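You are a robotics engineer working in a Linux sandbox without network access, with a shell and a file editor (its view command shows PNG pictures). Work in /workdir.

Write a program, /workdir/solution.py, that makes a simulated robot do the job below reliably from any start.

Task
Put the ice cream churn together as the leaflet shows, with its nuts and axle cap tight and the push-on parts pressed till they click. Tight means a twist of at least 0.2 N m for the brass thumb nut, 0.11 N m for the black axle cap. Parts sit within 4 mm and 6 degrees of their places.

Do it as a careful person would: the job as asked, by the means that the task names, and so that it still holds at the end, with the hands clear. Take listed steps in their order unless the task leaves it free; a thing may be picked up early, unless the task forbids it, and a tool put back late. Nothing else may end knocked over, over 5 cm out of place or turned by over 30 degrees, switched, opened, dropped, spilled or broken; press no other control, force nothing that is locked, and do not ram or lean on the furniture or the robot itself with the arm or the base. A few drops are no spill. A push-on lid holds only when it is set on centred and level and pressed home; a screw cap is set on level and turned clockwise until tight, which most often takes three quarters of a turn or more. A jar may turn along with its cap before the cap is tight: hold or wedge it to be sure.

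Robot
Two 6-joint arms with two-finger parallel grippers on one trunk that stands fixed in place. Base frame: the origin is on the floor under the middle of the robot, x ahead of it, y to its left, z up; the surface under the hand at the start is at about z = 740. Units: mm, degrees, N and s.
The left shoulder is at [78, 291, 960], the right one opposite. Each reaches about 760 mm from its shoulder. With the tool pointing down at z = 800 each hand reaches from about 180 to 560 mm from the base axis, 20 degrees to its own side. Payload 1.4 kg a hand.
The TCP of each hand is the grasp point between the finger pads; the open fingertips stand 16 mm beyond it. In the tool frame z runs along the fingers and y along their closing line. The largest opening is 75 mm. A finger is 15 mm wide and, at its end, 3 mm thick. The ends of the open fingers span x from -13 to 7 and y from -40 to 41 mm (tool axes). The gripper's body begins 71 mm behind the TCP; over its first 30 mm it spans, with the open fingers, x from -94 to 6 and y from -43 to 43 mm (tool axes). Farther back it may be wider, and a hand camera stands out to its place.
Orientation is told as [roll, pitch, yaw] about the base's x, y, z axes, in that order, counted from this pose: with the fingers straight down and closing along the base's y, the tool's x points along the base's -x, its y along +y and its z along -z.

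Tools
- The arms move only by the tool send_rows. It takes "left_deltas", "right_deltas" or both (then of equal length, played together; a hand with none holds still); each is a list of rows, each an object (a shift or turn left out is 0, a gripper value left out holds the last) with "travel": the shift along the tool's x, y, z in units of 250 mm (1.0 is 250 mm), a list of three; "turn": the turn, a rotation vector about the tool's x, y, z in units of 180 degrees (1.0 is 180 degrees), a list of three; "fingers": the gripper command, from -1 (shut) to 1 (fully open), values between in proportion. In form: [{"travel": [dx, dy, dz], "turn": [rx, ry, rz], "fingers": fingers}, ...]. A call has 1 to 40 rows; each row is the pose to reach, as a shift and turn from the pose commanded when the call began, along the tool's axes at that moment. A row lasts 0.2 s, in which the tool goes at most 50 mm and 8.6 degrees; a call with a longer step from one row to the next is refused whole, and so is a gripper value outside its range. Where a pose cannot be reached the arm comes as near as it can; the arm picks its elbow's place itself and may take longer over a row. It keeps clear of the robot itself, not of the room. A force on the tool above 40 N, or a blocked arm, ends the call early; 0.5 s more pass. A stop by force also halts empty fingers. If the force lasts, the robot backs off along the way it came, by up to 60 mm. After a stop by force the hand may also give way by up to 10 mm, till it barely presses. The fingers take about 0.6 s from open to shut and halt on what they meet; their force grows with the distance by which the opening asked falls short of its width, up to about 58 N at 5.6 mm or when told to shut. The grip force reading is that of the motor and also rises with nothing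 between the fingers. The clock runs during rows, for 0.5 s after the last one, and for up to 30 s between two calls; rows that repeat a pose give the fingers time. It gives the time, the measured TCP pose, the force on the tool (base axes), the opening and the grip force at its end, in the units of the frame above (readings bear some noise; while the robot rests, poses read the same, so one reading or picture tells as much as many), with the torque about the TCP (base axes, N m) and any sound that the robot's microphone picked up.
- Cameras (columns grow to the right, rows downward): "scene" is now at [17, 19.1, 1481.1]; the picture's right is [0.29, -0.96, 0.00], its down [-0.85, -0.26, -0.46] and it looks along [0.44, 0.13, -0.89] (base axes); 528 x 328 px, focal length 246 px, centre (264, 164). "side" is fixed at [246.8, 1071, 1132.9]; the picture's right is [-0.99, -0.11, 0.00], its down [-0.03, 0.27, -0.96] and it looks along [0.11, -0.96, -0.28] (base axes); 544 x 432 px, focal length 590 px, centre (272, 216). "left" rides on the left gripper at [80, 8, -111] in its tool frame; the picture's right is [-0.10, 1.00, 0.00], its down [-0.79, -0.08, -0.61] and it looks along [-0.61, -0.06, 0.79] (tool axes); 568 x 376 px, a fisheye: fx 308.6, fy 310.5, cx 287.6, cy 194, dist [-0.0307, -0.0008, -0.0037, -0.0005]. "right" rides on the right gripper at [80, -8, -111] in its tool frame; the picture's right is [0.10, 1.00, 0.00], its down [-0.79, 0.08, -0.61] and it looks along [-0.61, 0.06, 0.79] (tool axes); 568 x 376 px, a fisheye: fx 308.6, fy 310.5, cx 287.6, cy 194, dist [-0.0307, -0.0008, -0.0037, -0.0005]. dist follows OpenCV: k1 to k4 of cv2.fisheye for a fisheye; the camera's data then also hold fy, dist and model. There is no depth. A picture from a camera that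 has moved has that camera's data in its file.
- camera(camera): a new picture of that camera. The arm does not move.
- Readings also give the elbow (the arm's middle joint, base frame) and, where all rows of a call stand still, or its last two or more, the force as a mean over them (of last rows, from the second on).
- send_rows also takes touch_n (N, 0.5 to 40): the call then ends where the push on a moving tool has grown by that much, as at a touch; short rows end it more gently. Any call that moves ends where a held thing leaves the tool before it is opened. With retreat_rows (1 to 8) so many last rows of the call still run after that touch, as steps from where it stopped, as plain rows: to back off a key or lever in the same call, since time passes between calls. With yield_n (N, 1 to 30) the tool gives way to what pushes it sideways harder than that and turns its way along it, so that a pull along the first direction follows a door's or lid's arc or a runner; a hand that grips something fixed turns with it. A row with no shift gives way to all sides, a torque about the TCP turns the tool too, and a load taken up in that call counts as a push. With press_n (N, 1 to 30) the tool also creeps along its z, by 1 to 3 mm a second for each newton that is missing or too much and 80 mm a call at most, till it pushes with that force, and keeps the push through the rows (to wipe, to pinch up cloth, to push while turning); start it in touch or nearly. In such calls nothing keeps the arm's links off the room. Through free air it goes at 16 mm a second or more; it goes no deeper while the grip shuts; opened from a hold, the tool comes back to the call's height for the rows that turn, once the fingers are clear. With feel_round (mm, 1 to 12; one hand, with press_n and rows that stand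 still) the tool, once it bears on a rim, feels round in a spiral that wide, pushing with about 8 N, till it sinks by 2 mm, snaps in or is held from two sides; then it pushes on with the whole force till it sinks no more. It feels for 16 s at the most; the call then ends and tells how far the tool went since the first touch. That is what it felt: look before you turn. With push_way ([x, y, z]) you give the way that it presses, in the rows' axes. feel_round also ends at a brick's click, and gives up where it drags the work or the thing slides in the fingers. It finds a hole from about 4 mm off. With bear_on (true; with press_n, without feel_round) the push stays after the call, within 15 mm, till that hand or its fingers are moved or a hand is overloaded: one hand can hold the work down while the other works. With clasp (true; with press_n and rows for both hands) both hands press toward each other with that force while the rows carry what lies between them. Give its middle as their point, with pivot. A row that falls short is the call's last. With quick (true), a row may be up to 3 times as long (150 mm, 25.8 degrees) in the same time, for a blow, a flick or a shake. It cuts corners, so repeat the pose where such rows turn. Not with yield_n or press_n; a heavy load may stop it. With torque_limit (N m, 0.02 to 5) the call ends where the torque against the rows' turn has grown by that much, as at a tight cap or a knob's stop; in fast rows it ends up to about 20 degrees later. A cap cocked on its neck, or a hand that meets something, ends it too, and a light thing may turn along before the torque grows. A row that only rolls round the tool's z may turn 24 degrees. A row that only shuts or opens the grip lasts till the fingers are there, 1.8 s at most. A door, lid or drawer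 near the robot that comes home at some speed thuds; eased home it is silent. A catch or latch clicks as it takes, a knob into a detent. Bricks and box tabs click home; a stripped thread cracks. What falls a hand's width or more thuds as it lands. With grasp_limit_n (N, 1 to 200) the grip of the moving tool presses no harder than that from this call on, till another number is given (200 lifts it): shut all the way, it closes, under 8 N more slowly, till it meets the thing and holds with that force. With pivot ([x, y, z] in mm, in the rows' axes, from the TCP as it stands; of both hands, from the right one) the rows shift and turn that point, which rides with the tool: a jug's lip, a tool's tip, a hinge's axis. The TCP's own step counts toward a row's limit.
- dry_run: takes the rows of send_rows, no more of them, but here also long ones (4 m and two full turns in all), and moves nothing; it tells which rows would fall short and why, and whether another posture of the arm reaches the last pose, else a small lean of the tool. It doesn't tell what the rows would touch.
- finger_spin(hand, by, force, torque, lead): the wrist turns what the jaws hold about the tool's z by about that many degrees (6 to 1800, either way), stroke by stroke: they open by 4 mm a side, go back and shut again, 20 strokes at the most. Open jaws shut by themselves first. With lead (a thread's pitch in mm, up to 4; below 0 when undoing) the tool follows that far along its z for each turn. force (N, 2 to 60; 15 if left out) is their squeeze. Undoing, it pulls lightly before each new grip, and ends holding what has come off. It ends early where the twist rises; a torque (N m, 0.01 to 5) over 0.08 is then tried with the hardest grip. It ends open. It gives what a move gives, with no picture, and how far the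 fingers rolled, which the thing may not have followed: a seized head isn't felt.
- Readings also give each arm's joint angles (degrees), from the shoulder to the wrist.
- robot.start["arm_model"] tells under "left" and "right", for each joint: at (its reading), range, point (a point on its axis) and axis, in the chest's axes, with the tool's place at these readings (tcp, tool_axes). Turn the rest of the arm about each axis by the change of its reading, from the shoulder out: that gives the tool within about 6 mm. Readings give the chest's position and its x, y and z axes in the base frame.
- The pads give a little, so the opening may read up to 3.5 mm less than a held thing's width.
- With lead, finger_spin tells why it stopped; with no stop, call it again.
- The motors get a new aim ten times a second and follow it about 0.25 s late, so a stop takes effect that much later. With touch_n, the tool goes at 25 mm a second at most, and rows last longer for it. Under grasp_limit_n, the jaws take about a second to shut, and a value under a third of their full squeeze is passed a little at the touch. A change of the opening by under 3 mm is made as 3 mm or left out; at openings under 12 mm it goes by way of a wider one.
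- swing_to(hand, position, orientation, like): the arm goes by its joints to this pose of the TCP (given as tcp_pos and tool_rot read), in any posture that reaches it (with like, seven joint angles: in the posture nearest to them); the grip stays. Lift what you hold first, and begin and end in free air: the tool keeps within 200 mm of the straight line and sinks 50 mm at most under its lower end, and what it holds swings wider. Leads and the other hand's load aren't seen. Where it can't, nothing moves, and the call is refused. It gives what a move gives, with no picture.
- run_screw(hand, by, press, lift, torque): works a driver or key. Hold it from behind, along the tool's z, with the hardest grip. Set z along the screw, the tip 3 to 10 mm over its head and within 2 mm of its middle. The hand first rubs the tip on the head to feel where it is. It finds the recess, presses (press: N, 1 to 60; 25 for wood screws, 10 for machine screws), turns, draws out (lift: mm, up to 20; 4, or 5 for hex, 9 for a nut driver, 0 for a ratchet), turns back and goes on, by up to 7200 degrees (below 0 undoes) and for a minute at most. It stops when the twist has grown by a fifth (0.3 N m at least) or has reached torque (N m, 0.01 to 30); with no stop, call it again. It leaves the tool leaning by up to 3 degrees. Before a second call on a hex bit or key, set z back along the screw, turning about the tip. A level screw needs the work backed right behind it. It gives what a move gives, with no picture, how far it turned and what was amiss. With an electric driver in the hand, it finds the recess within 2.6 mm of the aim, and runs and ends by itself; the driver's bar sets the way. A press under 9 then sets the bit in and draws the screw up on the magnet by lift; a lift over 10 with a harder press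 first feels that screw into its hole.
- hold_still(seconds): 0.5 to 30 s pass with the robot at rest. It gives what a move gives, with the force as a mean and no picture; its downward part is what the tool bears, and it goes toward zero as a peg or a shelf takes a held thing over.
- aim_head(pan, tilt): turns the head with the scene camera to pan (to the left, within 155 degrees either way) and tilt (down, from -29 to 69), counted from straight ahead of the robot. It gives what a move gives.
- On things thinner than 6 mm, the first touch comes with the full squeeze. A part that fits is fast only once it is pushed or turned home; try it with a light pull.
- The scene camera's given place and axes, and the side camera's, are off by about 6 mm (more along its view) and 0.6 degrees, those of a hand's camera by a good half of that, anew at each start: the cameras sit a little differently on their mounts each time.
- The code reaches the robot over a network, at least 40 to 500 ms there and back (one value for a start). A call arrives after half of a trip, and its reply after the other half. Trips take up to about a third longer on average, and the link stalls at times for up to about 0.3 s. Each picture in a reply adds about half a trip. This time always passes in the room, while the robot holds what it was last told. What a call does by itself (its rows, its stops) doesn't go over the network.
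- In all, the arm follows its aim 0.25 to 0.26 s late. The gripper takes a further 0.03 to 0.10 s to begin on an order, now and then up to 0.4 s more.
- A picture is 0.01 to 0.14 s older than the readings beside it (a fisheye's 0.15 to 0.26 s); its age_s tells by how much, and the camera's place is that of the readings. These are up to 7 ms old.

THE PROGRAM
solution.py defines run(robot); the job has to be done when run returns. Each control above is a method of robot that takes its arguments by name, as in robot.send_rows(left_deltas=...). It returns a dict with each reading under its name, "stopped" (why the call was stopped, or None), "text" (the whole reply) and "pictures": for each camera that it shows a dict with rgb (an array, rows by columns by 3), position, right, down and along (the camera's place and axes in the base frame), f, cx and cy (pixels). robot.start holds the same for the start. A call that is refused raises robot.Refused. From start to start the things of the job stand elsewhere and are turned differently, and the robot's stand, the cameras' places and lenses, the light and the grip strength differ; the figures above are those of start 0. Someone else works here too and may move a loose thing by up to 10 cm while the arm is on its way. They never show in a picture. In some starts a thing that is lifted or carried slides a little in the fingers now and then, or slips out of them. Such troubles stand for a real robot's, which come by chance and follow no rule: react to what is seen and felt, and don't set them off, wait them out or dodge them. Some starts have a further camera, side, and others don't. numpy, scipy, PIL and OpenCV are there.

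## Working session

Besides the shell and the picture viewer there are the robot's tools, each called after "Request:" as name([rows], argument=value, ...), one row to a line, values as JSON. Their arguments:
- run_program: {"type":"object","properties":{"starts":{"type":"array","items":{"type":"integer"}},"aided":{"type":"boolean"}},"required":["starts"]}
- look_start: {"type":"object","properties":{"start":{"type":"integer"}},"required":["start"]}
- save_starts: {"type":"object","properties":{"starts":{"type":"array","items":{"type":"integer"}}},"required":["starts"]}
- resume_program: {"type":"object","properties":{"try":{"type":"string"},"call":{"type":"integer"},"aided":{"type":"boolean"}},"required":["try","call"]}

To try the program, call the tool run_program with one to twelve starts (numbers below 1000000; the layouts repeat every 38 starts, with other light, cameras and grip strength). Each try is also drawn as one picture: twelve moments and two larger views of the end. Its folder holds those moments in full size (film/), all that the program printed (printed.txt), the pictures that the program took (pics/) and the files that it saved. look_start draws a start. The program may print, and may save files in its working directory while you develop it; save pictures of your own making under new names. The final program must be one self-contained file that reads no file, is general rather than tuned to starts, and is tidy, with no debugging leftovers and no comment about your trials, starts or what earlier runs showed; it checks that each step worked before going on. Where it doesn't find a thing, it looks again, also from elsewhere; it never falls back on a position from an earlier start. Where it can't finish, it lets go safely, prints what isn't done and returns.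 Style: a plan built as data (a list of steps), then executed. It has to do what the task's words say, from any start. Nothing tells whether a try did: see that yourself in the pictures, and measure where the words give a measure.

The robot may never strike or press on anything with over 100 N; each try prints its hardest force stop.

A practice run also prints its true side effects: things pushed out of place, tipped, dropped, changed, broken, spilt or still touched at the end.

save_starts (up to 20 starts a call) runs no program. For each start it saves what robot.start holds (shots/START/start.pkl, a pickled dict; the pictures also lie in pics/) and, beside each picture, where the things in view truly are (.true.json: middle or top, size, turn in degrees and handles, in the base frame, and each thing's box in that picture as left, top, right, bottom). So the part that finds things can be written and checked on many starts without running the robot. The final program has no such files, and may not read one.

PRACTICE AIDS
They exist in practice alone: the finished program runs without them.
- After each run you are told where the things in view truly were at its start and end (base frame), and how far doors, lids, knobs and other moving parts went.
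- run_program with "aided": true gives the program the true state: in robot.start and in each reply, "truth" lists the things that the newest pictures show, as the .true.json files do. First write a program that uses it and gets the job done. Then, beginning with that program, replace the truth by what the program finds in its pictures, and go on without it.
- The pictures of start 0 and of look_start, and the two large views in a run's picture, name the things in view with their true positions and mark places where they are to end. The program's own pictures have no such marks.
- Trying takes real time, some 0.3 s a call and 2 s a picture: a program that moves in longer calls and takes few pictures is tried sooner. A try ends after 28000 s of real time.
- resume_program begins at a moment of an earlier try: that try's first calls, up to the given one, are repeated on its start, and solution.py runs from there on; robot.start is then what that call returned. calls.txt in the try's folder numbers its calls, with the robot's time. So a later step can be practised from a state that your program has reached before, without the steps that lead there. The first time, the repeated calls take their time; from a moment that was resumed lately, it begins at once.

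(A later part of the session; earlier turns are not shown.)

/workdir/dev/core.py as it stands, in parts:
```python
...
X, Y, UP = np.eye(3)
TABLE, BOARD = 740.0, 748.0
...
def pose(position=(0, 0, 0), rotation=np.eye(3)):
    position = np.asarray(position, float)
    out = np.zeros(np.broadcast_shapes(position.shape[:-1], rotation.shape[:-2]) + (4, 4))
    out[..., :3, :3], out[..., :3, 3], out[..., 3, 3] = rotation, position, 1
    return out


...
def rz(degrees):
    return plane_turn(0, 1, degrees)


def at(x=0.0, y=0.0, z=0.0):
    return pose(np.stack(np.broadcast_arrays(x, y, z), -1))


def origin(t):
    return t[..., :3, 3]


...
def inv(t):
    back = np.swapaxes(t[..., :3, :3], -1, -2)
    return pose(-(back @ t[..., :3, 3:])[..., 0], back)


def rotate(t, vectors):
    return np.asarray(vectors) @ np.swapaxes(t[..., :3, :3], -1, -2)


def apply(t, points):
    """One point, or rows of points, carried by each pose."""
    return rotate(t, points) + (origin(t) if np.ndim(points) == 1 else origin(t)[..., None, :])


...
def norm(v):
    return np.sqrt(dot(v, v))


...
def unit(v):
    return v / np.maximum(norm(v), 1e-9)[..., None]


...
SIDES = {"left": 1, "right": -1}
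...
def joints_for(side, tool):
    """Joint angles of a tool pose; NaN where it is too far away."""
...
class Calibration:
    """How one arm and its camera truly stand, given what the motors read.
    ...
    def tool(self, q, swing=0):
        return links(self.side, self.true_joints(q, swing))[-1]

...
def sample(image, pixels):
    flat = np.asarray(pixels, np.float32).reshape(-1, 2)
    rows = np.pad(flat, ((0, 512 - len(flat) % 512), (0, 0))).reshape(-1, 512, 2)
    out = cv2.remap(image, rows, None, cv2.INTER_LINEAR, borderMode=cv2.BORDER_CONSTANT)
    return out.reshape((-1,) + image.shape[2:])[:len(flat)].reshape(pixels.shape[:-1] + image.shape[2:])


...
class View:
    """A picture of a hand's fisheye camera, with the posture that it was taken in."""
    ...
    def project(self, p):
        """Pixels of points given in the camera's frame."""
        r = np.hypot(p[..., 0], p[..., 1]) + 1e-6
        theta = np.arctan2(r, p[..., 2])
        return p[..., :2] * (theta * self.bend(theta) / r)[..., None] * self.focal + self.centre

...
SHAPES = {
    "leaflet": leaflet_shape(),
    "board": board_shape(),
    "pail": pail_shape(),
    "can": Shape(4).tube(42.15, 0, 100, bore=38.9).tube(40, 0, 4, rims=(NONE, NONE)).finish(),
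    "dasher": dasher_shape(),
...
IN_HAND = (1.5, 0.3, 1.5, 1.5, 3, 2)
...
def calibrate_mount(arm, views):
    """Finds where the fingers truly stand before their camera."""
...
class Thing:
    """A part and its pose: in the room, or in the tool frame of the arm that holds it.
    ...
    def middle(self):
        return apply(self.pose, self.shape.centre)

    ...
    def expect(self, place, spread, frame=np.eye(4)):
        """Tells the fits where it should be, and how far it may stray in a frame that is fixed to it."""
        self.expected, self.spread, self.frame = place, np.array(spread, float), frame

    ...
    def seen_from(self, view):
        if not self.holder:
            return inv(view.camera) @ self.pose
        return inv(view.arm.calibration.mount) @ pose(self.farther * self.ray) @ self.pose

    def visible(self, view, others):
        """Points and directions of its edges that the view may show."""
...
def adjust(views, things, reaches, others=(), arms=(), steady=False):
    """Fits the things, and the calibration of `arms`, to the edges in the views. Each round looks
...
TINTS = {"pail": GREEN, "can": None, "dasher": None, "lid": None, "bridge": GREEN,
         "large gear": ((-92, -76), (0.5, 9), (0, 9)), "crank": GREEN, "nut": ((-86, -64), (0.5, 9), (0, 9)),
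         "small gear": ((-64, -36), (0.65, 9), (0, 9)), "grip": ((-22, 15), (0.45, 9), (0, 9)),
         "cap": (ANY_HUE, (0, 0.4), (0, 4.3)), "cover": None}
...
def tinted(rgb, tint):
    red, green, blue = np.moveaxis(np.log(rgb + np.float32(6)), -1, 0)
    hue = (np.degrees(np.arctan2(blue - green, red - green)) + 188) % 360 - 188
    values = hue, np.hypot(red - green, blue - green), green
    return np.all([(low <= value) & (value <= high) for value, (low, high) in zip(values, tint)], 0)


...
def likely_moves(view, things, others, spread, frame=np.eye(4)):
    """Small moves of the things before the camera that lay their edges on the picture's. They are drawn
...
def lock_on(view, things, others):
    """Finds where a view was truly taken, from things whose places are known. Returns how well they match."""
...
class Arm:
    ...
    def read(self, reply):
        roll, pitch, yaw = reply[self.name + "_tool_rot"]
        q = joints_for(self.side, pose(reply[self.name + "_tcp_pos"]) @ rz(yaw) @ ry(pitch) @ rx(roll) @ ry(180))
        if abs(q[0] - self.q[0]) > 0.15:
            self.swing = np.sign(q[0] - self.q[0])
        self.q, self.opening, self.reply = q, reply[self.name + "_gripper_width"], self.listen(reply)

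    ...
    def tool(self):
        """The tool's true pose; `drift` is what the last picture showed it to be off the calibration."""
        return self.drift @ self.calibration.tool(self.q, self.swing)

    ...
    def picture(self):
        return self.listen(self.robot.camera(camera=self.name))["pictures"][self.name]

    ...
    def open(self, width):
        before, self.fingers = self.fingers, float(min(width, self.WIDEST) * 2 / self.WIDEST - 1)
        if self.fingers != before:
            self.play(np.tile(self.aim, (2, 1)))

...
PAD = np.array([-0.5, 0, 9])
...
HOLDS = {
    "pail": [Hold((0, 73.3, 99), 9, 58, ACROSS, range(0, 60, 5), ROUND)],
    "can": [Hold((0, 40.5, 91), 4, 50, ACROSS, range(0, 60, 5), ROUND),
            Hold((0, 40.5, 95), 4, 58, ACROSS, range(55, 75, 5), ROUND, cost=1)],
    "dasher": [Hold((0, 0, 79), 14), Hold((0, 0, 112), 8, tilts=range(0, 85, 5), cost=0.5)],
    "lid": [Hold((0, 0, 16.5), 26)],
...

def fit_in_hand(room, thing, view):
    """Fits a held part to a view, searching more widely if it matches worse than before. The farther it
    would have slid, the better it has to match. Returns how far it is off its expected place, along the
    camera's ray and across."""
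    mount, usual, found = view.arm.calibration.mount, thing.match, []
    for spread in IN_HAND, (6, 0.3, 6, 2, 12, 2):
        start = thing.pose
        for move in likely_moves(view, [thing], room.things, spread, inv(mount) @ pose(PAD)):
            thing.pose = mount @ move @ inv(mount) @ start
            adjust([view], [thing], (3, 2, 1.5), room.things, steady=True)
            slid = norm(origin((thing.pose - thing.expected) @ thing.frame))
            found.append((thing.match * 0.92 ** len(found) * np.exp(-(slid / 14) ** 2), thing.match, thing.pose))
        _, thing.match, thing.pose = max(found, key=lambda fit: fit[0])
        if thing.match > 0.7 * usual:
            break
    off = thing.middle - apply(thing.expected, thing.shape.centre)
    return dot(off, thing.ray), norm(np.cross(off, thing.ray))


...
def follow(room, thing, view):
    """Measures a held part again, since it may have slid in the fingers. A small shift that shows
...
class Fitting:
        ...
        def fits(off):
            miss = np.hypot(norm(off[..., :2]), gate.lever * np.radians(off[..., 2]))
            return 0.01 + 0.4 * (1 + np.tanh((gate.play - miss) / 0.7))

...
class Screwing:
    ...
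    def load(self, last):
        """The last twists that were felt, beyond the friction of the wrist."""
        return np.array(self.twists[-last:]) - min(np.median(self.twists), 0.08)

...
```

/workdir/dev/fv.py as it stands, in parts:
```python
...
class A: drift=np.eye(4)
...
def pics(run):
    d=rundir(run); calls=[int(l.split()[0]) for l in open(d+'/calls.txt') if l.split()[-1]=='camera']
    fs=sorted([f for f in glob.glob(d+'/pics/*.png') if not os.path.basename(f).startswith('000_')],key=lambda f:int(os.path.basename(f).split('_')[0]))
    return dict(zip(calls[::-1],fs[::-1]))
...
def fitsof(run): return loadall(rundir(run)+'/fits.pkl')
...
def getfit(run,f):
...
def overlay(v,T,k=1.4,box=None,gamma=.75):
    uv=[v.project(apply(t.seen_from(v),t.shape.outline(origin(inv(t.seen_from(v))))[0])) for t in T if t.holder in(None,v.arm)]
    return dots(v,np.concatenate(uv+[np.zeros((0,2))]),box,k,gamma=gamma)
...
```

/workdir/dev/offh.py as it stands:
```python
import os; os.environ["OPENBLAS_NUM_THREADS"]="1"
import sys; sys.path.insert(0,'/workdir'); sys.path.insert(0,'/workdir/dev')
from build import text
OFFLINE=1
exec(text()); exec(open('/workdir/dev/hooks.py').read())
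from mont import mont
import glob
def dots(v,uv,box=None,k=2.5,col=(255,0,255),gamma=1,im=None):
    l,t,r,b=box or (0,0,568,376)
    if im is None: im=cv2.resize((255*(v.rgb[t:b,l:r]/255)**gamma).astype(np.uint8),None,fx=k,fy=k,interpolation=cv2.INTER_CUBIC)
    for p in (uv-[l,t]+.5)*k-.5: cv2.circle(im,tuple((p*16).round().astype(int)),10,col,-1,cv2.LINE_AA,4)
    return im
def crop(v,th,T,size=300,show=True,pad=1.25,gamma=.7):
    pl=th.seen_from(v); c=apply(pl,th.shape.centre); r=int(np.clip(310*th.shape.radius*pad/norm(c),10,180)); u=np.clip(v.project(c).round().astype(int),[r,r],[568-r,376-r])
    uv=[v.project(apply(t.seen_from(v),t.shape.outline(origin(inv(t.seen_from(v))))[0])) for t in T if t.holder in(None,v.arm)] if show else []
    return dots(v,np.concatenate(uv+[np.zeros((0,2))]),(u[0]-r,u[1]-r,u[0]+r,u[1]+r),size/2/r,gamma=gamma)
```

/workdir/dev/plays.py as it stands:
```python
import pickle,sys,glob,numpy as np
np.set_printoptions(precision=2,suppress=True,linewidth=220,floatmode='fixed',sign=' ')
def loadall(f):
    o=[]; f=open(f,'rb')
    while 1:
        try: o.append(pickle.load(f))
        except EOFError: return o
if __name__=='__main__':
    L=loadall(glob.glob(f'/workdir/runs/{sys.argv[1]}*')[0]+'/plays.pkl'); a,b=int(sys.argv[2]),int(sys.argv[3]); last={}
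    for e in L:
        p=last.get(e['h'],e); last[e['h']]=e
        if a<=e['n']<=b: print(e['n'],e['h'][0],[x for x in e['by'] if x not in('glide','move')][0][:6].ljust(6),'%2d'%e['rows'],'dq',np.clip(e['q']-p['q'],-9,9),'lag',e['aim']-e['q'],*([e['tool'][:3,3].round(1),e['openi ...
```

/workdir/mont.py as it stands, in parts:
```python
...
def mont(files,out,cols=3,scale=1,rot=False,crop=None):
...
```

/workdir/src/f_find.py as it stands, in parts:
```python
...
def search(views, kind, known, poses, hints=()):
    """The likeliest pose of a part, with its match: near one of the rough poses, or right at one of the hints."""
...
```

View /workdir/v/b.png

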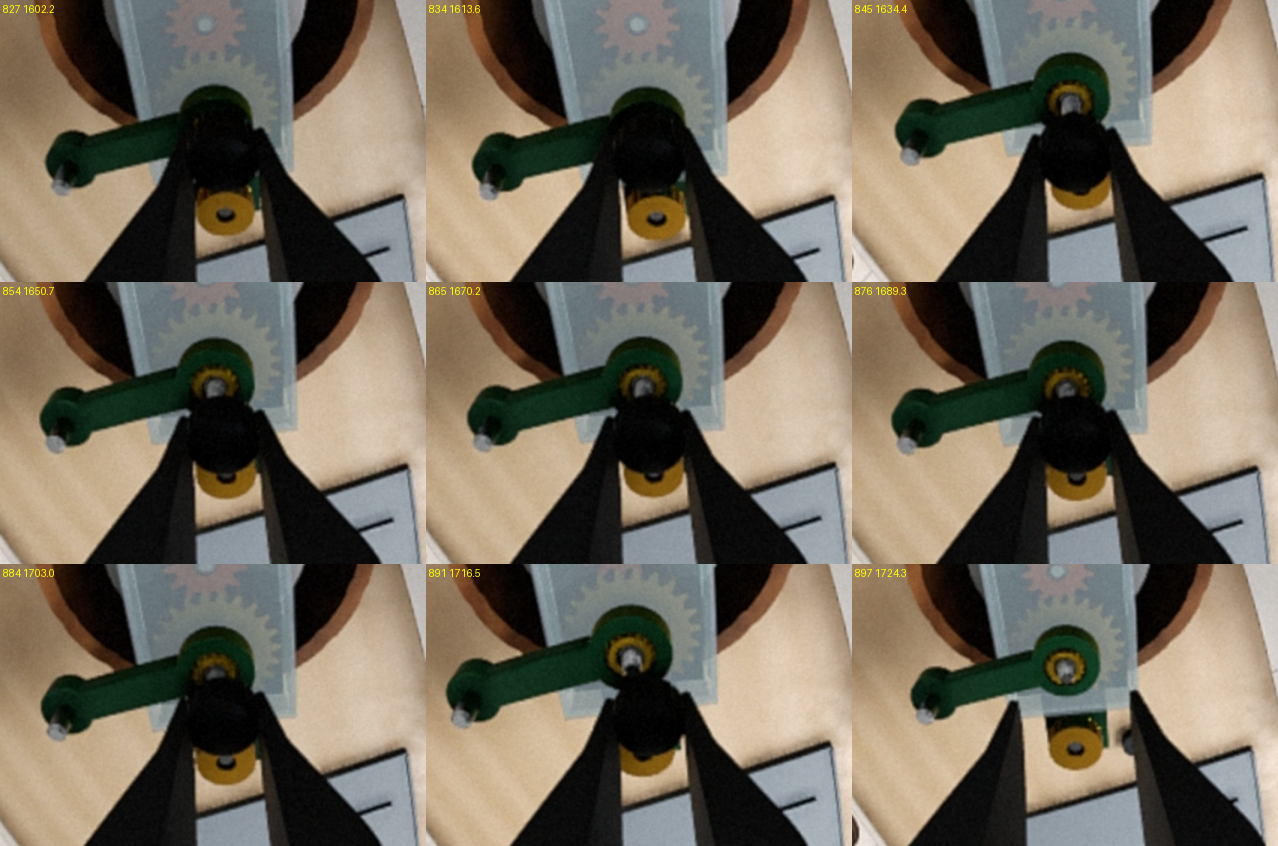

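```bash
cd /workdir && cat > dev/t82.py <<'EOF'
import glob,re,numpy as np,collections
N=collections.Counter()
for f in sorted(glob.glob('/workdir/runs/0[345]*/log.txt')):
    run=f.split('/')[3]
    if int(run[:3])<36 or int(run[:3]) in (46,47): continue
    L=open(f).read().split('\n'); part=None
    for i,l in enumerate(L):
        m=re.search(r'== (?:fit|\d+) (.*) cpu',l)
        if m: part=m.group(1)
        m=re.search(r'follow \[(.*)\] m (.*)',l)
        if m:
            d=np.array(m.group(1).split(),float)
            if np.linalg.norm(d[:3])>3.5:
                nx=next((x for x in L[i+1:] if 'follow' not in x),'')
                print(run.replace('start',''),l.split()[0],part,d[[0,2,4]],m.group(2),' '.join(nx.split()[2:3]),re.sub(r'\s+',' ',(re.search(r'got \[.*?\]',nx) or re.search(r'\(.*?\) T\(.*?\)|$',nx)).group(0)))
EOF
python3 dev/t82.py; grep -n "def likely_moves" -A22 src/f_find.py; grep -n "def edge_score" -A22 src/f_find.py
```

```text
036_3 931 grip [2.9 2.2 7.3] 0.28 approach (351.6 33.7 952.6 y54 t6.7 m0.28) T(353 33 953 y136 t8)
036_52 923 cap [ 12.7 -17.1  -5.2] 0.34 poke got [-15. 8.6 5.7 0.1]
036_52 950 cap [-11.8  19.6   3.8] 0.52 bear 
036_55 111 can [ 1.2  4.2 -1.4] 0.47 approach (375.4 26.7 906.5 y-69 t1.4 m0.47) T(375 26 904 y-164 t1)
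036_56 1072 cap [5.3 6.6 1. ] 0.40 approach (374.8 5.0 932.6 y80 t1.7 m0.40) T(370 8 938 y140 t1)
036_56 1081 cap [-5.1 -6.7 -2.2] 0.33 poke got [ 9.6 6. -1.5 -0.1]
036_58 110 can [1.9 6.4 0. ] 0.46 approach (375.0 44.5 899.8 y-88 t3.5 m0.46) T(374 46 900 y-173 t4)
037_70 261 bridge [-0.   6.1 -0.9] 0.62 approach (327.1 101.9 918.9 y62 t1.5 m0.62) T(327 101 918 y62 t1)
037_84 1037 grip [ 0.4  3.9 -0. ] 0.46 bear 
038_112 266 bridge [ 0.2  3.6 -0.1] 0.60 approach (391.1 69.6 920.4 y-124 t0.6 m0.60) T(392 69 921 y-124 t1)
038_113 1117 grip [-3.5  4.  -1.8] 0.39 bear 
038_117 1012 grip [ 2.1  4.4 -1.7] 0.39 approach (329.3 30.8 952.7 y94 t2.0 m0.39) T(330 30 955 y156 t6)
038_91 1021 grip [-4.3 -0.6  0.5] 0.34 bear 
040_201 75 can [ 1.5  8.7 -0.2] 0.57 approach (406.2 35.2 900.7 y-13 t1.0 m0.57) T(407 35 899 y-95 t1)
040_201 990 grip [-3.5  4.3 -0. ] 0.42 bear 
041_201 269 bridge [-0.2  4.6  0.3] 0.29 approach (409.0 38.2 917.6 y-148 t1.6 m0.29) T(409 32 924 y-149 t16)
045_120 818 cover [1.6 5.7 0.4] 0.50 poke got [ 1.7 0. -3.1 0.2]
045_120 1029 grip [-1.8  3.8 -1.6] 0.37 approach (418.2 101.2 945.7 y-157 t2.3 m0.37) T(419 102 945 y-100 t2)
045_127 107 can [ 1.9  4.9 -0.9] 0.51 approach (321.1 103.0 899.1 y-118 t1.3 m0.51) T(320 102 897 y158 t1)
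052_225 724 cover [-0.4  4.9 -2.8] 0.38 approach (373.7 12.4 936.4 y128 t3.3 m0.38) T(375 12 934 y128 t3)
052_226 707 cover [ 2.7  4.7 -3.1] 0.36 approach (406.3 86.8 936.7 y55 t3.4 m0.36) T(407 86 936 y55 t3)
052_226 943 grip [-2.2  3.2  0. ] 0.33 bear 
052_226 969 grip [-3.9 -1.6  1.7] 0.34 approach (454.0 62.5 948.8 y-13 t1.6 m0.34) T(454 62 950 y-23 t9)
052_234 774 cover [ 2.6  5.2 -3.4] 0.37 approach (381.0 102.4 931.1 y36 t2.9 m0.37) T(381 102 931 y36 t3)
90:def likely_moves(view, things, others, spread, frame=np.eye(4)):
91-    """Small moves of the things before the camera that lay their edges on the picture's. They are drawn
92-    with a spread in a frame that is given in the camera's; the first one leaves all as it is."""
93-    edges, best, rng = edges_in_sight(view, things, others, 160), np.zeros((1, 6)), np.random.default_rng(2)
94-    for size in (1, 0.5, 0.25, 0.12):
95-        tries = (best[:, None] + size * rng.normal(0, spread, (len(best), 600 // len(best), 6))).reshape(-1, 6)
96-        hits, count = agreement(view, np.float32(frame @ twist(tries) @ inv(frame)), *edges)
97-        best = tries[np.argsort(0.002 * norm(tries / spread) ** 2 - hits / (count + 20))[:6]]
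98-    return frame @ twist([0 * best[0], best[0]]) @ inv(frame)
99-
100-
101-def respin(views, things, others, span):
102-    """Turns things about the first one's axis, within a span, till their edges lie best on those in the views."""
103-    pivot = origin(things[0].pose)
104-    spins = pose(pivot) @ rz(wrap(np.arange(0, span), span)) @ pose(-pivot)
105-    hits = sum(agreement(view, inv(view.camera) @ spins @ thing.pose, *thing.visible(view, others))[0]
106-               for view, thing in itertools.product(views, things))
107-    for thing in things:
108-        thing.pose = spins[hits.argmax()] @ thing.pose
109-
110-
111-def lock_on(view, things, others):
112-    """Finds where a view was truly taken, from things whose places are known. Returns how well they match."""
68:def edge_score(views, kind, poses):
69-    """How well the pictures' edges run along those of a part at each of the poses."""
70-    shape, tally = SHAPES[kind], np.zeros((2, len(poses)))
71-    for view in views:
72-        middle = apply(inv(view.camera), apply(poses, shape.centre))
73-        near = np.flatnonzero((norm(middle) < 450 + 2 * shape.radius) & (middle[:, 2] > 0.55 * norm(middle)))
74-        if len(near):
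75-            placed = np.float32(inv(view.camera) @ poses[near])
76-            ways = np.int32(np.round(2 * unit(origin(inv(placed)) - shape.centre))) + 2
77-            keys, which = np.unique(ways @ [25, 5, 1], return_inverse=True)
78-            tally[:, near] += agreement(view, placed, *np.stack([sketch(kind, key) for key in keys], 1)[:, which])
79-    return tally[0] / (tally[1] + 64)
80-
81-
82-def edges_in_sight(view, things, others, count):
83-    """Up to this many points and directions, in the camera's frame, of the edges of things that a view may show."""
84-    edges = [(thing.seen_from(view), *thing.visible(view, others)) for thing in things]
85-    edges = np.concatenate([[apply(placed, points), rotate(placed, ways)] for placed, points, ways in edges], 1)
86-    edges = edges[:, sample(view.clear, view.project(edges[0])) > 0]
87-    return np.float32(edges[:, ::edges.shape[1] // count + 1])
88-
89-
90-def likely_moves(view, things, others, spread, frame=np.eye(4)):
```

```bash
cd /workdir && sed -n 1,66p src/f_find.py; sed -n 111,215p src/f_find.py; grep -n '"cap"\|"nut"' src/d_shape.py
```

```text
# ---------------------------------------------------------------- finding things

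# Ranges of hue, saturation and lightness, from the logarithms of red / green, blue / green and green.
ANY_HUE = (-188, 172)
GREEN = (-185, -125), (0.2, 9), (0, 9)
BLUE = (105, 172), (0.1, 9), (0, 9)
WOOD = (-100, -15), (0.11, 9), (0, 9)
PAPER = ANY_HUE, (0, 0.11), (4.9, 9)
GLARE = ANY_HUE, (0, 0.11), (5.35, 9)
TINTS = {"pail": GREEN, "can": None, "dasher": None, "lid": None, "bridge": GREEN,
         "large gear": ((-92, -76), (0.5, 9), (0, 9)), "crank": GREEN, "nut": ((-86, -64), (0.5, 9), (0, 9)),
         "small gear": ((-64, -36), (0.65, 9), (0, 9)), "grip": ((-22, 15), (0.45, 9), (0, 9)),
         "cap": (ANY_HUE, (0, 0.4), (0, 4.3)), "cover": None}
# By how many degrees each part can be turned about its axis and look the same.
PERIODS = {"pail": 180, "can": 1, "dasher": 90, "lid": 1, "bridge": 360, "large gear": 360 / 23, "crank": 360,
           "nut": 1, "small gear": 360 / 13, "grip": 1, "cap": 1, "cover": 360}
SPINNING = ("dasher", "small gear", "large gear", "crank")
UPRIGHT, LYING = rx([0, 90])
RESTS = {kind: rx([0, 90, -90] if period == 360 else [0, 90]) for kind, period in PERIODS.items()}
# These parts have much the same outline when they are turned over; a plain face is the top. For each: the move
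# that turns it over, a line on its top, and how deep a shadow along that line tells of the underside.
TWO_FACED = {"nut": (at(z=21) @ rx(180), np.linspace([6, 0, 18.5], [11, 0, 18.5], 7), 0.07),
             "cap": (at(z=14) @ rx(180), np.linspace([-7, 0, 14], [7, 0, 14], 7), 0.35),
             "small gear": (at(z=10) @ rx(180), np.linspace([6, 0, 10], [10, 0, 10], 7), 9)}
GOOD_MATCH = 0.17


def tinted(rgb, tint):
    red, green, blue = np.moveaxis(np.log(rgb + np.float32(6)), -1, 0)
    hue = (np.degrees(np.arctan2(blue - green, red - green)) + 188) % 360 - 188
    values = hue, np.hypot(red - green, blue - green), green
    return np.all([(low <= value) & (value <= high) for value, (low, high) in zip(values, tint)], 0)


def tint_share(views, points, tint, farthest=600):
    """For each point, the share of the views that show it in this tint."""
    hits, count = np.zeros((2,) + points.shape[:-1], np.float32)
    for view in views:
        p = apply(np.float32(inv(view.camera)), np.float32(points))
        near = (norm(p) < farthest) & (p[..., 2] > 0.45 * norm(p))
        pixels = view.project(p[near])
        seen = sample(view.clear, pixels)
        hits[near] += seen * tinted(sample(view.smooth, pixels), tint)
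        count[near] += seen
    return hits / (count + 0.3)


@cache
def sketch(kind, direction):
    """A few of a part's edges as they show from one direction."""
    shape = SHAPES[kind]
    way = unit(np.array(np.unravel_index(direction, (5, 5, 5))) - 1.97)
    edges = shape.outline(shape.centre + 350 * way)
    edges = edges if edges.size else shape.edges.transpose(1, 0, 2)
    return np.float32(edges[:, np.int32(np.arange(64) * 0.618034 % 1 * edges.shape[1])])


def agreement(view, placed, points, directions):
    """How many edge points lie along the picture's edges at each placing, and how many are in sight."""
    pixels = view.project(apply(placed, points))
    u, v = np.moveaxis(view.project(apply(placed, points + directions)) - pixels, -1, 0)
    straight, slanted, seen = np.moveaxis(sample(view.grain, pixels / 2 - 0.25), -1, 0)
    return (((u * u - v * v) * straight + 2 * u * v * slanted) / (u * u + v * v + 1e-6)).sum(1), seen.sum(1)

def lock_on(view, things, others):
    """Finds where a view was truly taken, from things whose places are known. Returns how well they match."""
    start, found, view.scatter = view.nudge, [], 3 * View.SCATTER
    for thing in things:
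        thing.expect(thing.pose, FIXED)
    for move in likely_moves(view, things, others, 2 * view.scatter):
        view.place(start - untwist(move))
        adjust([view], things, (3, 2, 1.5), others)
        found.append((np.average([t.match for t in things], weights=[t.sightings + 1 for t in things]), view.nudge))
    match, nudge = max(found, key=lambda pair: pair[0])
    view.place(nudge)
    return match


def best_apart(poses, scores, count, gap):
    """The best poses that differ from each other by the gap (mm, on a 30 mm lever)."""
    marks, scores, chosen = apply(poses, 30 * np.eye(3)).reshape(-1, 9), scores.copy(), []
    for _ in range(count):
        chosen.append(scores.argmax())
        scores[norm(marks - marks[chosen[-1]]) < gap * 1.7] -= 9
    return poses[chosen]


class Chart:
    """What some views show of a patch of the table, as seen from straight above, level by level."""

    CELL, STOREY, MARGIN = 3.0, 8.0, 50

    def __init__(self, views, low, high):
        self.views, self.levels = views, {}
        x, y = np.meshgrid(*[np.arange(a, b, self.CELL, np.float32) for a, b in zip(low[:2], high[:2])])
        self.spots = np.stack([x, y, 0 * x], -1)

    def padded(self, layer):
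        return np.pad(cv2.GaussianBlur(layer, (0, 0), 0.7), self.MARGIN)

    def shifted(self, layer, by):
        column, row = np.int32(np.round(by[:2] / self.CELL)) + self.MARGIN
        return layer[row:row + self.spots.shape[0], column:column + self.spots.shape[1]]

    def edges(self, z):
        level = round((z - TABLE - 4) / self.STOREY) * self.STOREY + TABLE + 4
        if level not in self.levels:
            total = 0
            for view in self.views:
                p = apply(np.float32(inv(view.camera) @ at(z=level)), self.spots)
                pixels = view.project(p)
                clear = sample(view.clear, pixels) * (norm(p) < 600)
                total = total + grain(sample(view.smooth, pixels) // 2, cv2.erode(clear, None))
            self.levels[level] = [self.padded(total[..., i] / (total[..., 2] + 1.5)) for i in (0, 1)]
        return self.levels[level]

    def outlined(self, points, directions):
        """For each cell, how well the chart's edges run along these edge points, once they are shifted there."""
        score = 0
        for p, (u, v, _) in zip(points, directions):
            straight, slanted = (self.shifted(layer, p) for layer in self.edges(p[2]))
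            score = score + straight * np.float32(u * u - v * v) + slanted * np.float32(2 * u * v)
        return score / len(points)

    def lay(self, marks, layer, *ranges):
        """The pose, within these ranges of x, y and yaw, at which marks (x, y, weight) gather most from a layer."""
        for _ in range(2):
            x, y, yaw = grid(*ranges)
            start, spin = x + 1j * y - complex(*self.spots[0, 0, :2]), 1j ** (yaw / 90)
            best = sum(weight * sample(layer, ((start + complex(dx, dy) * spin) / self.CELL)[:, None].view(float))
                       for dx, dy, weight in marks).argmax()
            ranges = [values[best] + np.linspace(-span, span, 17) for values, span in ((x, 8), (y, 8), (yaw, 3))]
        return at(x[best], y[best], TABLE) @ rz(yaw[best])

    def guesses(self, kind, rest, known):
        """Poses in which a part that rests this way up may well stand."""
        shape = SHAPES[kind]
        rest = rest @ pose(-shape.centre)
        rest = at(z=TABLE + 6 - apply(rest, shape.hull)[:, 2].min()) @ rest
        points, directions = sketch(kind, np.int32(np.round(2 * rest[2, :3]) + 2) @ [25, 5, 1])
        core, tint = apply(rest, shape.core[:24]), TINTS[kind]
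        colour = self.padded(tint_share(self.views, self.spots + np.median(core[:, 2]) * UP, tint)) if tint else None
        poses, scores = [], []
        for spin in rz(np.arange(0, PERIODS[kind] if rest[2, 2] ** 2 > 0.5 else 360, 7.5)):
            score = self.outlined(apply(spin @ rest, points[:40]), rotate(spin @ rest, directions))
            if tint:
                for p in apply(spin, core):
                    score = score + self.shifted(colour, p) * np.float32(0.5 / len(core))
                for p in apply(rz(np.arange(0, 360, 30)), (shape.radius + 8) * X):
                    score = score - self.shifted(colour, p) * np.float32(0.5 / 12)
            peaks = (score >= cv2.dilate(score, np.ones((5, 5)))) & (score > 0.3 * score.max())
            poses.append(pose(self.spots[peaks]) @ spin @ rest)
            scores.append(score[peaks])
        poses, scores = np.concatenate(poses), np.concatenate(scores)
        best = np.argsort(-scores)[:3000]
        for other in known:
            best = best[other.distance(apply(poses[best], shape.centre)) > 12]
        return best_apart(poses[best], scores[best], 12, 10) if len(best) else poses[:0]


def best_match(things):
    return max(things, key=lambda thing: thing.match)


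def search(views, kind, known, poses, hints=()):
    """The likeliest pose of a part, with its match: near one of the rough poses, or right at one of the hints."""
    shape, rng = SHAPES[kind], np.random.default_rng(1)

    def colour(poses):
197:    "nut": Shape(2).tube(13.15, 4.6, 16.6, bore=4.2).tube(8, 0.8, 4.6, bore=4.4).finish(),
203:    "cap": Shape(2).tube(11.8, 0, 11.8, rims=(SOFT, SOFT)).tube((11.8, 4), 11.8, 15.5, rims=(NONE, SOFT)).finish(),
```

View /workdir/v/a.png

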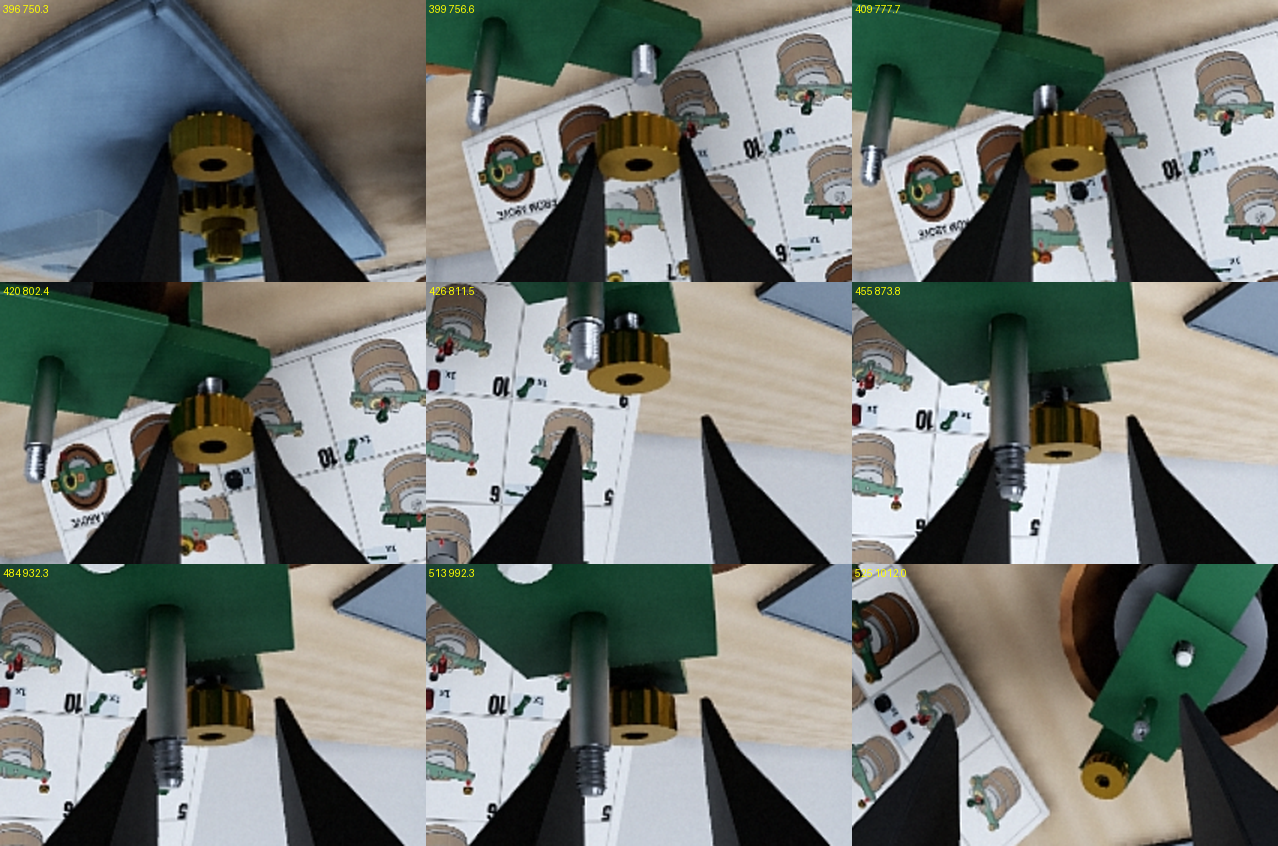

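```bash
cd /workdir && cat dev/fv.py; ls runs/036_start52 | head -3; ls runs/036_start52/pics | wc -l; ls -d runs/0[345]*/fits.pkl | wc -l; grep -n "core" src/d_shape.py; nproc; df -h /workdir | tail -1
```

```text
"""python3 dev/fv.py RUN call [call...] : whole-picture overlays of the last fit that used that view"""
from offh import *
from plays import loadall
import json
from PIL import Image
class A: drift=np.eye(4)
def rundir(r): return glob.glob(f'/workdir/runs/{r}*')[0] if '_' not in r else f'/workdir/runs/{r.replace("_","_start")}'
@cache
def pics(run):
    d=rundir(run); calls=[int(l.split()[0]) for l in open(d+'/calls.txt') if l.split()[-1]=='camera']
    fs=sorted([f for f in glob.glob(d+'/pics/*.png') if not os.path.basename(f).startswith('000_')],key=lambda f:int(os.path.basename(f).split('_')[0]))
    return dict(zip(calls[::-1],fs[::-1]))
@cache
def fitsof(run): return loadall(rundir(run)+'/fits.pkl')
def picture(run,n):
    f=pics(run)[n]; p=json.load(open(f[:-4]+'.json')); p['rgb']=np.array(Image.open(f).convert('RGB')); return p
def getfit(run,f):
    arms={}; V=[]
    for v in f['views']:
        if v['n'] not in pics(run): continue
        a=arms.setdefault(v['h'],A()); a.name=v['h']; a.side=SIDES[a.name]; a.calibration=Calibration(a.side,*v['cal']); a.q=v['q']; a.swing=v['swing']; a.opening=v['opening']
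        w=View(a,picture(run,v['n'])); w.place(v['nudge']); w.truth=v['truth']; w.n=v['n']; V.append(w)
    T=[]
    for t in f['things']:
        th=Thing(t['kind'],t['pose']); th.holder=t['holder'] and arms.get(t['holder'],A()); th.fit=t['fit']; th.match=t['match']; th.farther=t.get('farther',0); th.expect(*t['prior']); T.append(th)
    return V,T
def lastfit(run,n,by=None): return [f for f in fitsof(run) if f['views'][-1]['n']==n and by in (None,f['by'])][-1]
def overlay(v,T,k=1.4,box=None,gamma=.75):
    uv=[v.project(apply(t.seen_from(v),t.shape.outline(origin(inv(t.seen_from(v))))[0])) for t in T if t.holder in(None,v.arm)]
    return dots(v,np.concatenate(uv+[np.zeros((0,2))]),box,k,gamma=gamma)
if __name__=='__main__':
    ims=[]
    for a in sys.argv[1:]:
        if '_' in a: run=a; continue
        V,T=getfit(run,lastfit(run,int(a))); v=V[-1]
        T2=[t for t in T if t.fit or t.holder]
        print(a,[(t.kind,round(t.match,2),t.visible(v,T).shape[1]) for t in T2])
        ims.append(overlay(v,T2))
    mont(ims,'/workdir/v/a.png',2)
calls.txt
film
film.png
500
119
69:        self.core = cloud[self.distance(cloud) < -0.7]
130:    s.finish().core = np.c_[*grid((-98, -82, 82, 98), (-10, -7, 7, 10), 127)]
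2
/dev/vda        252G   21G   61G  26% /
```

```bash
cd /workdir/dev && cat > t83.py <<'EOF'
from fv import *
import pickle,collections
out=[]
for d in sorted(glob.glob('/workdir/runs/0[345]*/fits.pkl')):
    run=d.split('/')[3].replace('start','')
    if int(run[:3]) in (46,47) or int(run[:3])<34: continue
    F=fitsof(run); groups=collections.OrderedDict(); locks={}
    for f in F:
        if f['by']=='fit_in_hand': groups.setdefault(f['views'][0]['n'],[]).append(f)
        if f['by']=='lock_on': locks[f['views'][0]['n']]=f
    for n,G in groups.items():
        if n in pics(run): out.append(dict(run=run,n=n,fits=G,lock=locks.get(n),file=pics(run)[n]))
    fitsof.cache_clear()
pickle.dump(out,open('inhand.pkl','wb')); print(len(out))
EOF
python3 t83.py; cat > t84.py <<'EOF'
from fv import *
import pickle,collections
D=pickle.load(open('inhand.pkl','rb'))
def share(view,thing):
    points=thing.visible(view,[])[0]
    points=points+2.5*unit(thing.shape.centre-points)
    pixels=view.project(apply(thing.seen_from(view),points)); seen=sample(view.clear,pixels)
    return (seen*tinted(sample(view.smooth,pixels),TINTS[thing.kind])).sum()/(seen.sum()+1)
def share2(view,thing):
    pixels=view.project(apply(thing.seen_from(view),thing.shape.core)); seen=sample(view.clear,pixels)
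    return (seen*tinted(sample(view.smooth,pixels),TINTS[thing.kind])).sum()/(seen.sum()+1)
R=collections.defaultdict(list)
for e in D:
    kind=[t['kind'] for t in e['fits'][0]['things'] if t['fit']][0]
    if kind not in('cap','nut','grip','small gear'): continue
    row=[]
    for f in e['fits']:
        V,T=getfit(e['run'],f); t=[t for t in T if t.fit][0]
        row.append((norm(origin((t.pose-t.expected)@t.frame)),t.match,share2(V[0],t)))
        if kind!='cap': break
    R[kind].append(row[0][2])
    if kind=='cap' and max(r[0] for r in row)>5 and max(r[1] for r in row if r[0]>5)>1.2*row[0][1]: print(e['run'],e['n'],np.array(row)[[0,-1]].round(2).tolist())
for k,v in R.items(): print(k,len(v),np.percentile(v,[0,1,5,25,50]).round(2),len(SHAPES[k].core))
EOF
time python3 t84.py
```

```text
4559
036_52 923 [[0.13, 0.29, 1.0], [21.36, 0.37, 0.96]]
036_52 950 [[19.7, 0.21, 0.86], [0.33, 0.57, 0.93]]
036_56 1072 [[1.46, 0.22, 1.0], [8.49, 0.43, 0.7]]
037_63 909 [[1.24, 0.04, 1.0], [12.05, 0.08, 1.0]]
037_64 930 [[1.8, 0.15, 1.0], [14.08, 0.28, 0.58]]
037_70 827 [[0.72, 0.27, 1.0], [15.81, 0.34, 0.96]]
040_201 876 [[0.8, 0.29, 1.0], [13.36, 0.39, 0.66]]
052_225 852 [[1.3, 0.18, 1.0], [11.51, 0.25, 0.58]]
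052_230 891 [[0.22, 0.31, 1.0], [19.08, 0.4, 0.4]]
nut 710 [ 0.00  0.02  0.11  0.22  0.70] 2519
small gear 289 [ 0.00  0.05  0.31  0.51  0.88] 2189
cap 335 [ 0.27  0.78  0.83  0.96  1.00] 3104
grip 472 [ 0.06  0.24  0.56  0.88  0.96] 2768
real	0m39.956s
user	0m34.034s
sys	0m1.082s
```

```bash
cd /workdir/dev && cat > t85.py <<'EOF'
from fv import *
import pickle,collections
D=pickle.load(open('inhand.pkl','rb'))
def share2(view,thing):
    pixels=view.project(apply(thing.seen_from(view),thing.shape.core)); seen=sample(view.clear,pixels)
    return (seen*tinted(sample(view.smooth,pixels),TINTS[thing.kind])).sum()/(seen.sum()+1)
def fit(T,thing,view,usual):
    mount, found,info = view.arm.calibration.mount, [],[]
    for spread in IN_HAND, (6, 0.3, 6, 2, 12, 2):
        start = thing.pose
        for move in likely_moves(view, [thing], T, spread, inv(mount) @ pose(PAD)):
            thing.pose = mount @ move @ inv(mount) @ start
            adjust([view], [thing], (3, 2, 1.5), T, steady=True)
            slid = norm(origin((thing.pose - thing.expected) @ thing.frame))
            found.append((thing.match * 0.92 ** len(found) * np.exp(-(slid / 14) ** 2), thing.match, thing.pose))
            info.append((found[-1][0],thing.match,share2(view,thing),slid,*thing.middle))
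        _, thing.match, thing.pose = max(found, key=lambda fit: fit[0])
    return np.array(info)
out=[]; prev=None
for e in D:
    kind=[t['kind'] for t in e['fits'][0]['things'] if t['fit']][0]
    if kind!='cap': prev=None; continue
    V,T=getfit(e['run'],e['fits'][0]); t=[t for t in T if t.fit][0]; v=V[0]
    usual=prev; prev=t.match
    if not e['lock'] or usual is None or norm(origin((t.pose-t.expected)@t.frame))>3: continue
    good,exp,mid,ray=t.pose,t.expected,t.middle,t.ray; up=rotate(inv(v.tool),UP); r={}
    for s in 0,4,7:
        t.pose=pose(s*up)@good; t.expected=pose(s*up)@exp
        I=fit(T,t,v,usual); r[s]=np.c_[I[:,:4],norm(np.cross(I[:,4:]-mid,ray))]
    out.append((e['run'],e['n'],usual,r))
pickle.dump(out,open('capsl.pkl','wb'))
EOF
time python3 t85.py; cat > t86.py <<'EOF'
import pickle,numpy as np
D=pickle.load(open('capsl.pkl','rb')); print(len(D))
def pick(I,usual,thr,power=0):
    sc=I[:,0]*I[:,2]**power
    a=sc[:2].argmax()
    if I[a,1]>.7*usual or I[a,2]>thr: return I[a,4]
    return I[sc.argmax(),4]
for thr,power in (9,0),(.99,0),(.97,0),(.95,0),(.9,0),(9,2),(.97,2),(.97,4),(.97,8):
    print(thr,power,[(s,[int(sum(pick(r[s],u,thr,power)>b for _,_,u,r in D)) for b in(1.5,3,7)]) for s in(0,4,7)],'worst usual',[int(sum(pick(r[0],1,thr,power)>b for _,_,u,r in D)) for b in(1.5,3,7)])
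EOF
python3 t86.py
```

```text
252
9 0 [(0, [1, 0, 0]), (4, [4, 1, 1]), (7, [13, 5, 1])] worst usual [3, 2, 0]
0.99 0 [(0, [1, 0, 0]), (4, [4, 1, 1]), (7, [13, 5, 1])] worst usual [1, 0, 0]
0.97 0 [(0, [1, 0, 0]), (4, [4, 1, 1]), (7, [14, 7, 1])] worst usual [1, 0, 0]
0.95 0 [(0, [1, 0, 0]), (4, [4, 1, 1]), (7, [14, 7, 1])] worst usual [1, 0, 0]
0.9 0 [(0, [1, 0, 0]), (4, [4, 1, 1]), (7, [14, 7, 1])] worst usual [1, 0, 0]
9 2 [(0, [1, 1, 1]), (4, [3, 0, 0]), (7, [12, 4, 1])] worst usual [1, 1, 1]
0.97 2 [(0, [1, 1, 1]), (4, [3, 0, 0]), (7, [13, 6, 1])] worst usual [1, 1, 1]
0.97 4 [(0, [1, 1, 1]), (4, [2, 0, 0]), (7, [13, 6, 1])] worst usual [1, 1, 1]
0.97 8 [(0, [1, 1, 1]), (4, [2, 0, 0]), (7, [12, 4, 1])] worst usual [1, 1, 1]
real	0m46.513s
user	0m45.510s
sys	0m0.946s
```

```bash
cd /workdir/dev && python3 -c "
import json,glob;print(json.load(open(sorted(glob.glob('/workdir/runs/053_start241/pics/1*_right.json'))[0])))"; sed -n 1,200p ../src/c_view.py | grep -n "class View" -A32; cat > t87.py <<'EOF'
from fv import *
import core
def setup(run,name):
    a=A(); a.name=name; a.side=SIDES[name]; a.swing=0; a.opening=75
    s=a.side; right,down=np.array([-.1*s,1,0]),np.array([-.79,-.08*s,-.61]); u,_,v=np.linalg.svd(np.transpose([right,down,np.cross(right,down)]))
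    a.given=pose([80,8*s,-111],u@v); a.calibration=Calibration(a.side,a.given); return a
def view(run,a,n,opening):
    p=picture(run,n); u,_,v=np.linalg.svd(np.transpose([p['right'],p['down'],p['along']]))
    a.q=joints_for(a.side,pose(p['position'],u@v)@inv(a.given)); a.opening=opening; return View(a,p)
def share2(view,thing):
    pixels=view.project(apply(thing.seen_from(view),thing.shape.core)); seen=sample(view.clear,pixels)
    return (seen*tinted(sample(view.smooth,pixels),TINTS[thing.kind])).sum()/(seen.sum()+1)
if __name__=='__main__':
  for run,name,ns in ('048_220','left',[803,806,816,827,834,845,854,865,876,884,891]),('053_241','right',[788,791,801,810,821]):
    a=setup(run,name); calibrate_mount(a,[view(run,a,n,74.6) for n,f in sorted(pics(run).items()) if name in f][:13])
    v=view(run,a,ns[0],23.2); tool=v.tool
    t=Thing('cap',inv(tool)@pose(apply(tool,PAD)-8.5*UP)); t.holder=a; t.hold=HOLDS['cap'][0]; t.expect(t.pose,IN_HAND,inv(t.pose)@pose(PAD)); room=A(); room.things=[t]
    t.farther=np.clip(fit_in_hand(room,t,v)[0],-3.5,3.5); t.pose=pose(-t.farther*t.ray)@t.pose; t.expect(t.pose,IN_HAND,t.frame); print(run,t.middle,t.farther,t.match)
    for n in ns[1:]:
        v=view(run,a,n,23.2); s=share2(v,t); follow(room,t,v); print(n,t.middle.round(1),round(t.match,2),round(s,3),round(share2(v,t),3))
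EOF
python3 t87.py
```

```text
{'position': [476.1, -359.5, 1111.1], 'right': [0.9007, -0.4198, -0.1117], 'down': [-0.4165, -0.9076, 0.0525], 'along': [-0.1233, -0.0007, -0.9924], 'f': 308.6, 'cx': 287.6, 'cy': 194.0, 'fy': 310.5, 'dist': [-0.0307, -0.0008, -0.0037, -0.0005], 'model': 'fisheye', 'age_s': 0.192}
23:class View:
24-    """A picture of a hand's fisheye camera, with the posture that it was taken in."""
25-
26-    SCATTER = np.array([0.3, 0.3, 0.3, 0.07, 0.07, 0.07])
27-
28-    def __init__(self, arm, picture):
29-        self.arm, self.q, self.swing, self.opening = arm, arm.q, arm.swing, arm.opening
30-        self.rgb = np.asarray(picture["rgb"], np.uint8)
31-        self.smooth = cv2.GaussianBlur(self.rgb, (0, 0), 0.6)
32-        self.focal = np.array([picture["f"], picture["fy"]], np.float32)
33-        self.centre = np.array([picture["cx"], picture["cy"]], np.float32)
34-        self.dist = [float(k) for k in picture["dist"]]
35-        camera = arm.calibration.tool(self.q, self.swing) @ arm.calibration.mount
36-        self.scatter = self.SCATTER
37-        self.place(untwist(inv(camera) @ arm.drift @ camera))
38-
39-    def place(self, nudge):
40-        """`nudge` is what this one picture lies off the calibrated arm."""
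41-        mount = self.arm.calibration.mount
42-        self.nudge, self.camera = nudge, self.arm.calibration.tool(self.q, self.swing) @ mount @ twist(nudge)
43-        self.tool = self.camera @ inv(mount)
44-
45-    @cached_property
46-    def clear(self):
47-        """1 where the picture shows the room, 0 on the gripper and the border."""
48-        mask = np.zeros(self.rgb.shape[:2], np.uint8)
49-        cv2.circle(mask, tuple(map(int, self.centre)), 315, 1, -1)
50-        mask[:3] = mask[-3:] = mask[:, :3] = mask[:, -3:] = 0
51-        finger = FINGER + self.opening / 2 * Y
52-        palm = np.array([(0, -45, -62), (0, 45, -62), (6, 66, -66), (-15, 66, -100), (-15, -66, -100), (6, -66, -66)])
53-        for corners in (finger, finger * [1, -1, 1], palm):
54-            points = np.linspace(corners, np.roll(corners, -1, 0), 6, axis=1).reshape(-1, 3)
55-            outline = [np.int32(self.project(apply(inv(self.arm.calibration.mount), points)).round())]
048_220 [-0.66 -0.31  9.61] 0.4884298182798786 0.4876001492837919
806 [-0.60 -0.50  9.60] 0.49 0.995 0.997
816 [-0.60 -0.50  9.60] 0.24 0.999 0.998
827 [-0.80 -0.40  9.50] 0.16 0.997 0.997
834 [ 9.70 -0.00  8.20] 0.32 0.996 0.839
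845 [ 9.20 -0.20 10.10] 0.1 0.774 0.754
854 [ 8.50 -0.30 10.40] 0.11 0.765 0.792
865 [ 8.70 -0.40 10.00] 0.11 0.801 0.8
876 [ 7.70 -0.30 10.10] 0.08 0.782 0.828
884 [ 7.40 -0.40 10.10] 0.07 0.823 0.838
891 [15.40 -0.50  9.10] 0.09 0.878 0.535
053_241 [-0.32 -0.11  9.89] 0.6959797693576473 0.44925769518201203
791 [-0.30 -0.00  9.90] 0.33 0.999 0.999
801 [-0.40 -0.30  9.90] 0.34 0.999 0.999
810 [-0.30 -0.10  9.90] 0.24 1.0 0.999
821 [-0.40 -0.10  9.90] 0.3 0.999 1.0
```

```bash
cd /workdir/dev && cat > t88.py <<'EOF'
from t87 import *
run,name,ns='053_241','right',[788,791,801,810,821]
a=setup(run,name); calibrate_mount(a,[view(run,a,n,74.6) for n,f in sorted(pics(run).items()) if name in f][:13])
v=view(run,a,ns[0],23.2); tool=v.tool
t=Thing('cap',inv(tool)@pose(apply(tool,PAD)-8.5*UP)); t.holder=a; t.hold=HOLDS['cap'][0]; t.expect(t.pose,IN_HAND,inv(t.pose)@pose(PAD)); room=A(); room.things=[t]
t.farther=np.clip(fit_in_hand(room,t,v)[0],-3.5,3.5); t.pose=pose(-t.farther*t.ray)@t.pose; t.expect(t.pose,IN_HAND,t.frame)
P=at(333,98,TABLE)@rz(76); B=at(-1)@P@at(z=130)@rz(180); C=B@at(22,0,8)
firm=[Thing('pail',P),Thing('bridge',B),Thing('cover',C)]; K=Thing('crank',B@at(36,0,28)@rz(-90)); gate=B@at(36,0,49.6); room.things=firm+[K,t]; ims=[]
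for n in ns[1:]:
    v=view(run,a,n,23.2); p=t.pose; t.match=1; follow(room,t,v); wide=t.middle.round(1); t.pose=p
    for _ in range(4 if n==ns[1] else 1): m=lock_on(v,firm,room.things)
    a.drift=v.tool@inv(a.calibration.tool(v.q,0))
    print(n,'wide',wide,'lock %.2f'%m,'seen',origin(inv(gate)@v.tool@t.pose).round(1),'read',origin(inv(gate)@a.calibration.tool(v.q,0)@t.pose).round(1),v.q.round(1))
    ims.append(overlay(v,room.things,k=2,box=(130,20,450,260)))
mont(ims,'/workdir/v/a.png',2)
EOF
python3 t88.py
```

```text
791 wide [-0.30 -0.00  9.90] lock 0.08 seen [ -6.40 -10.40  16.10] read [ -9.90 -11.20  17.40] [  61.80   33.80   66.70   74.00   91.40 -102.20]
801 wide [-0.40 -0.30  9.90] lock 0.07 seen [  1.50 -12.20  -3.00] read [ -2.10 -13.40  -2.60] [  61.80   32.10   74.00   68.90   91.30 -102.60]
810 wide [-0.20  0.00 10.00] lock 0.07 seen [ -4.10 -11.80  -8.10] read [ -7.80 -12.50  -7.40] [  61.80   34.70   70.70   70.50   91.00 -102.50]
821 wide [-0.40 -0.10  9.80] lock 0.08 seen [ -2.10 -19.70  -3.70] read [ -5.70 -20.20  -2.50] [  62.20   34.90   69.00   73.10   89.90 -102.10]
```

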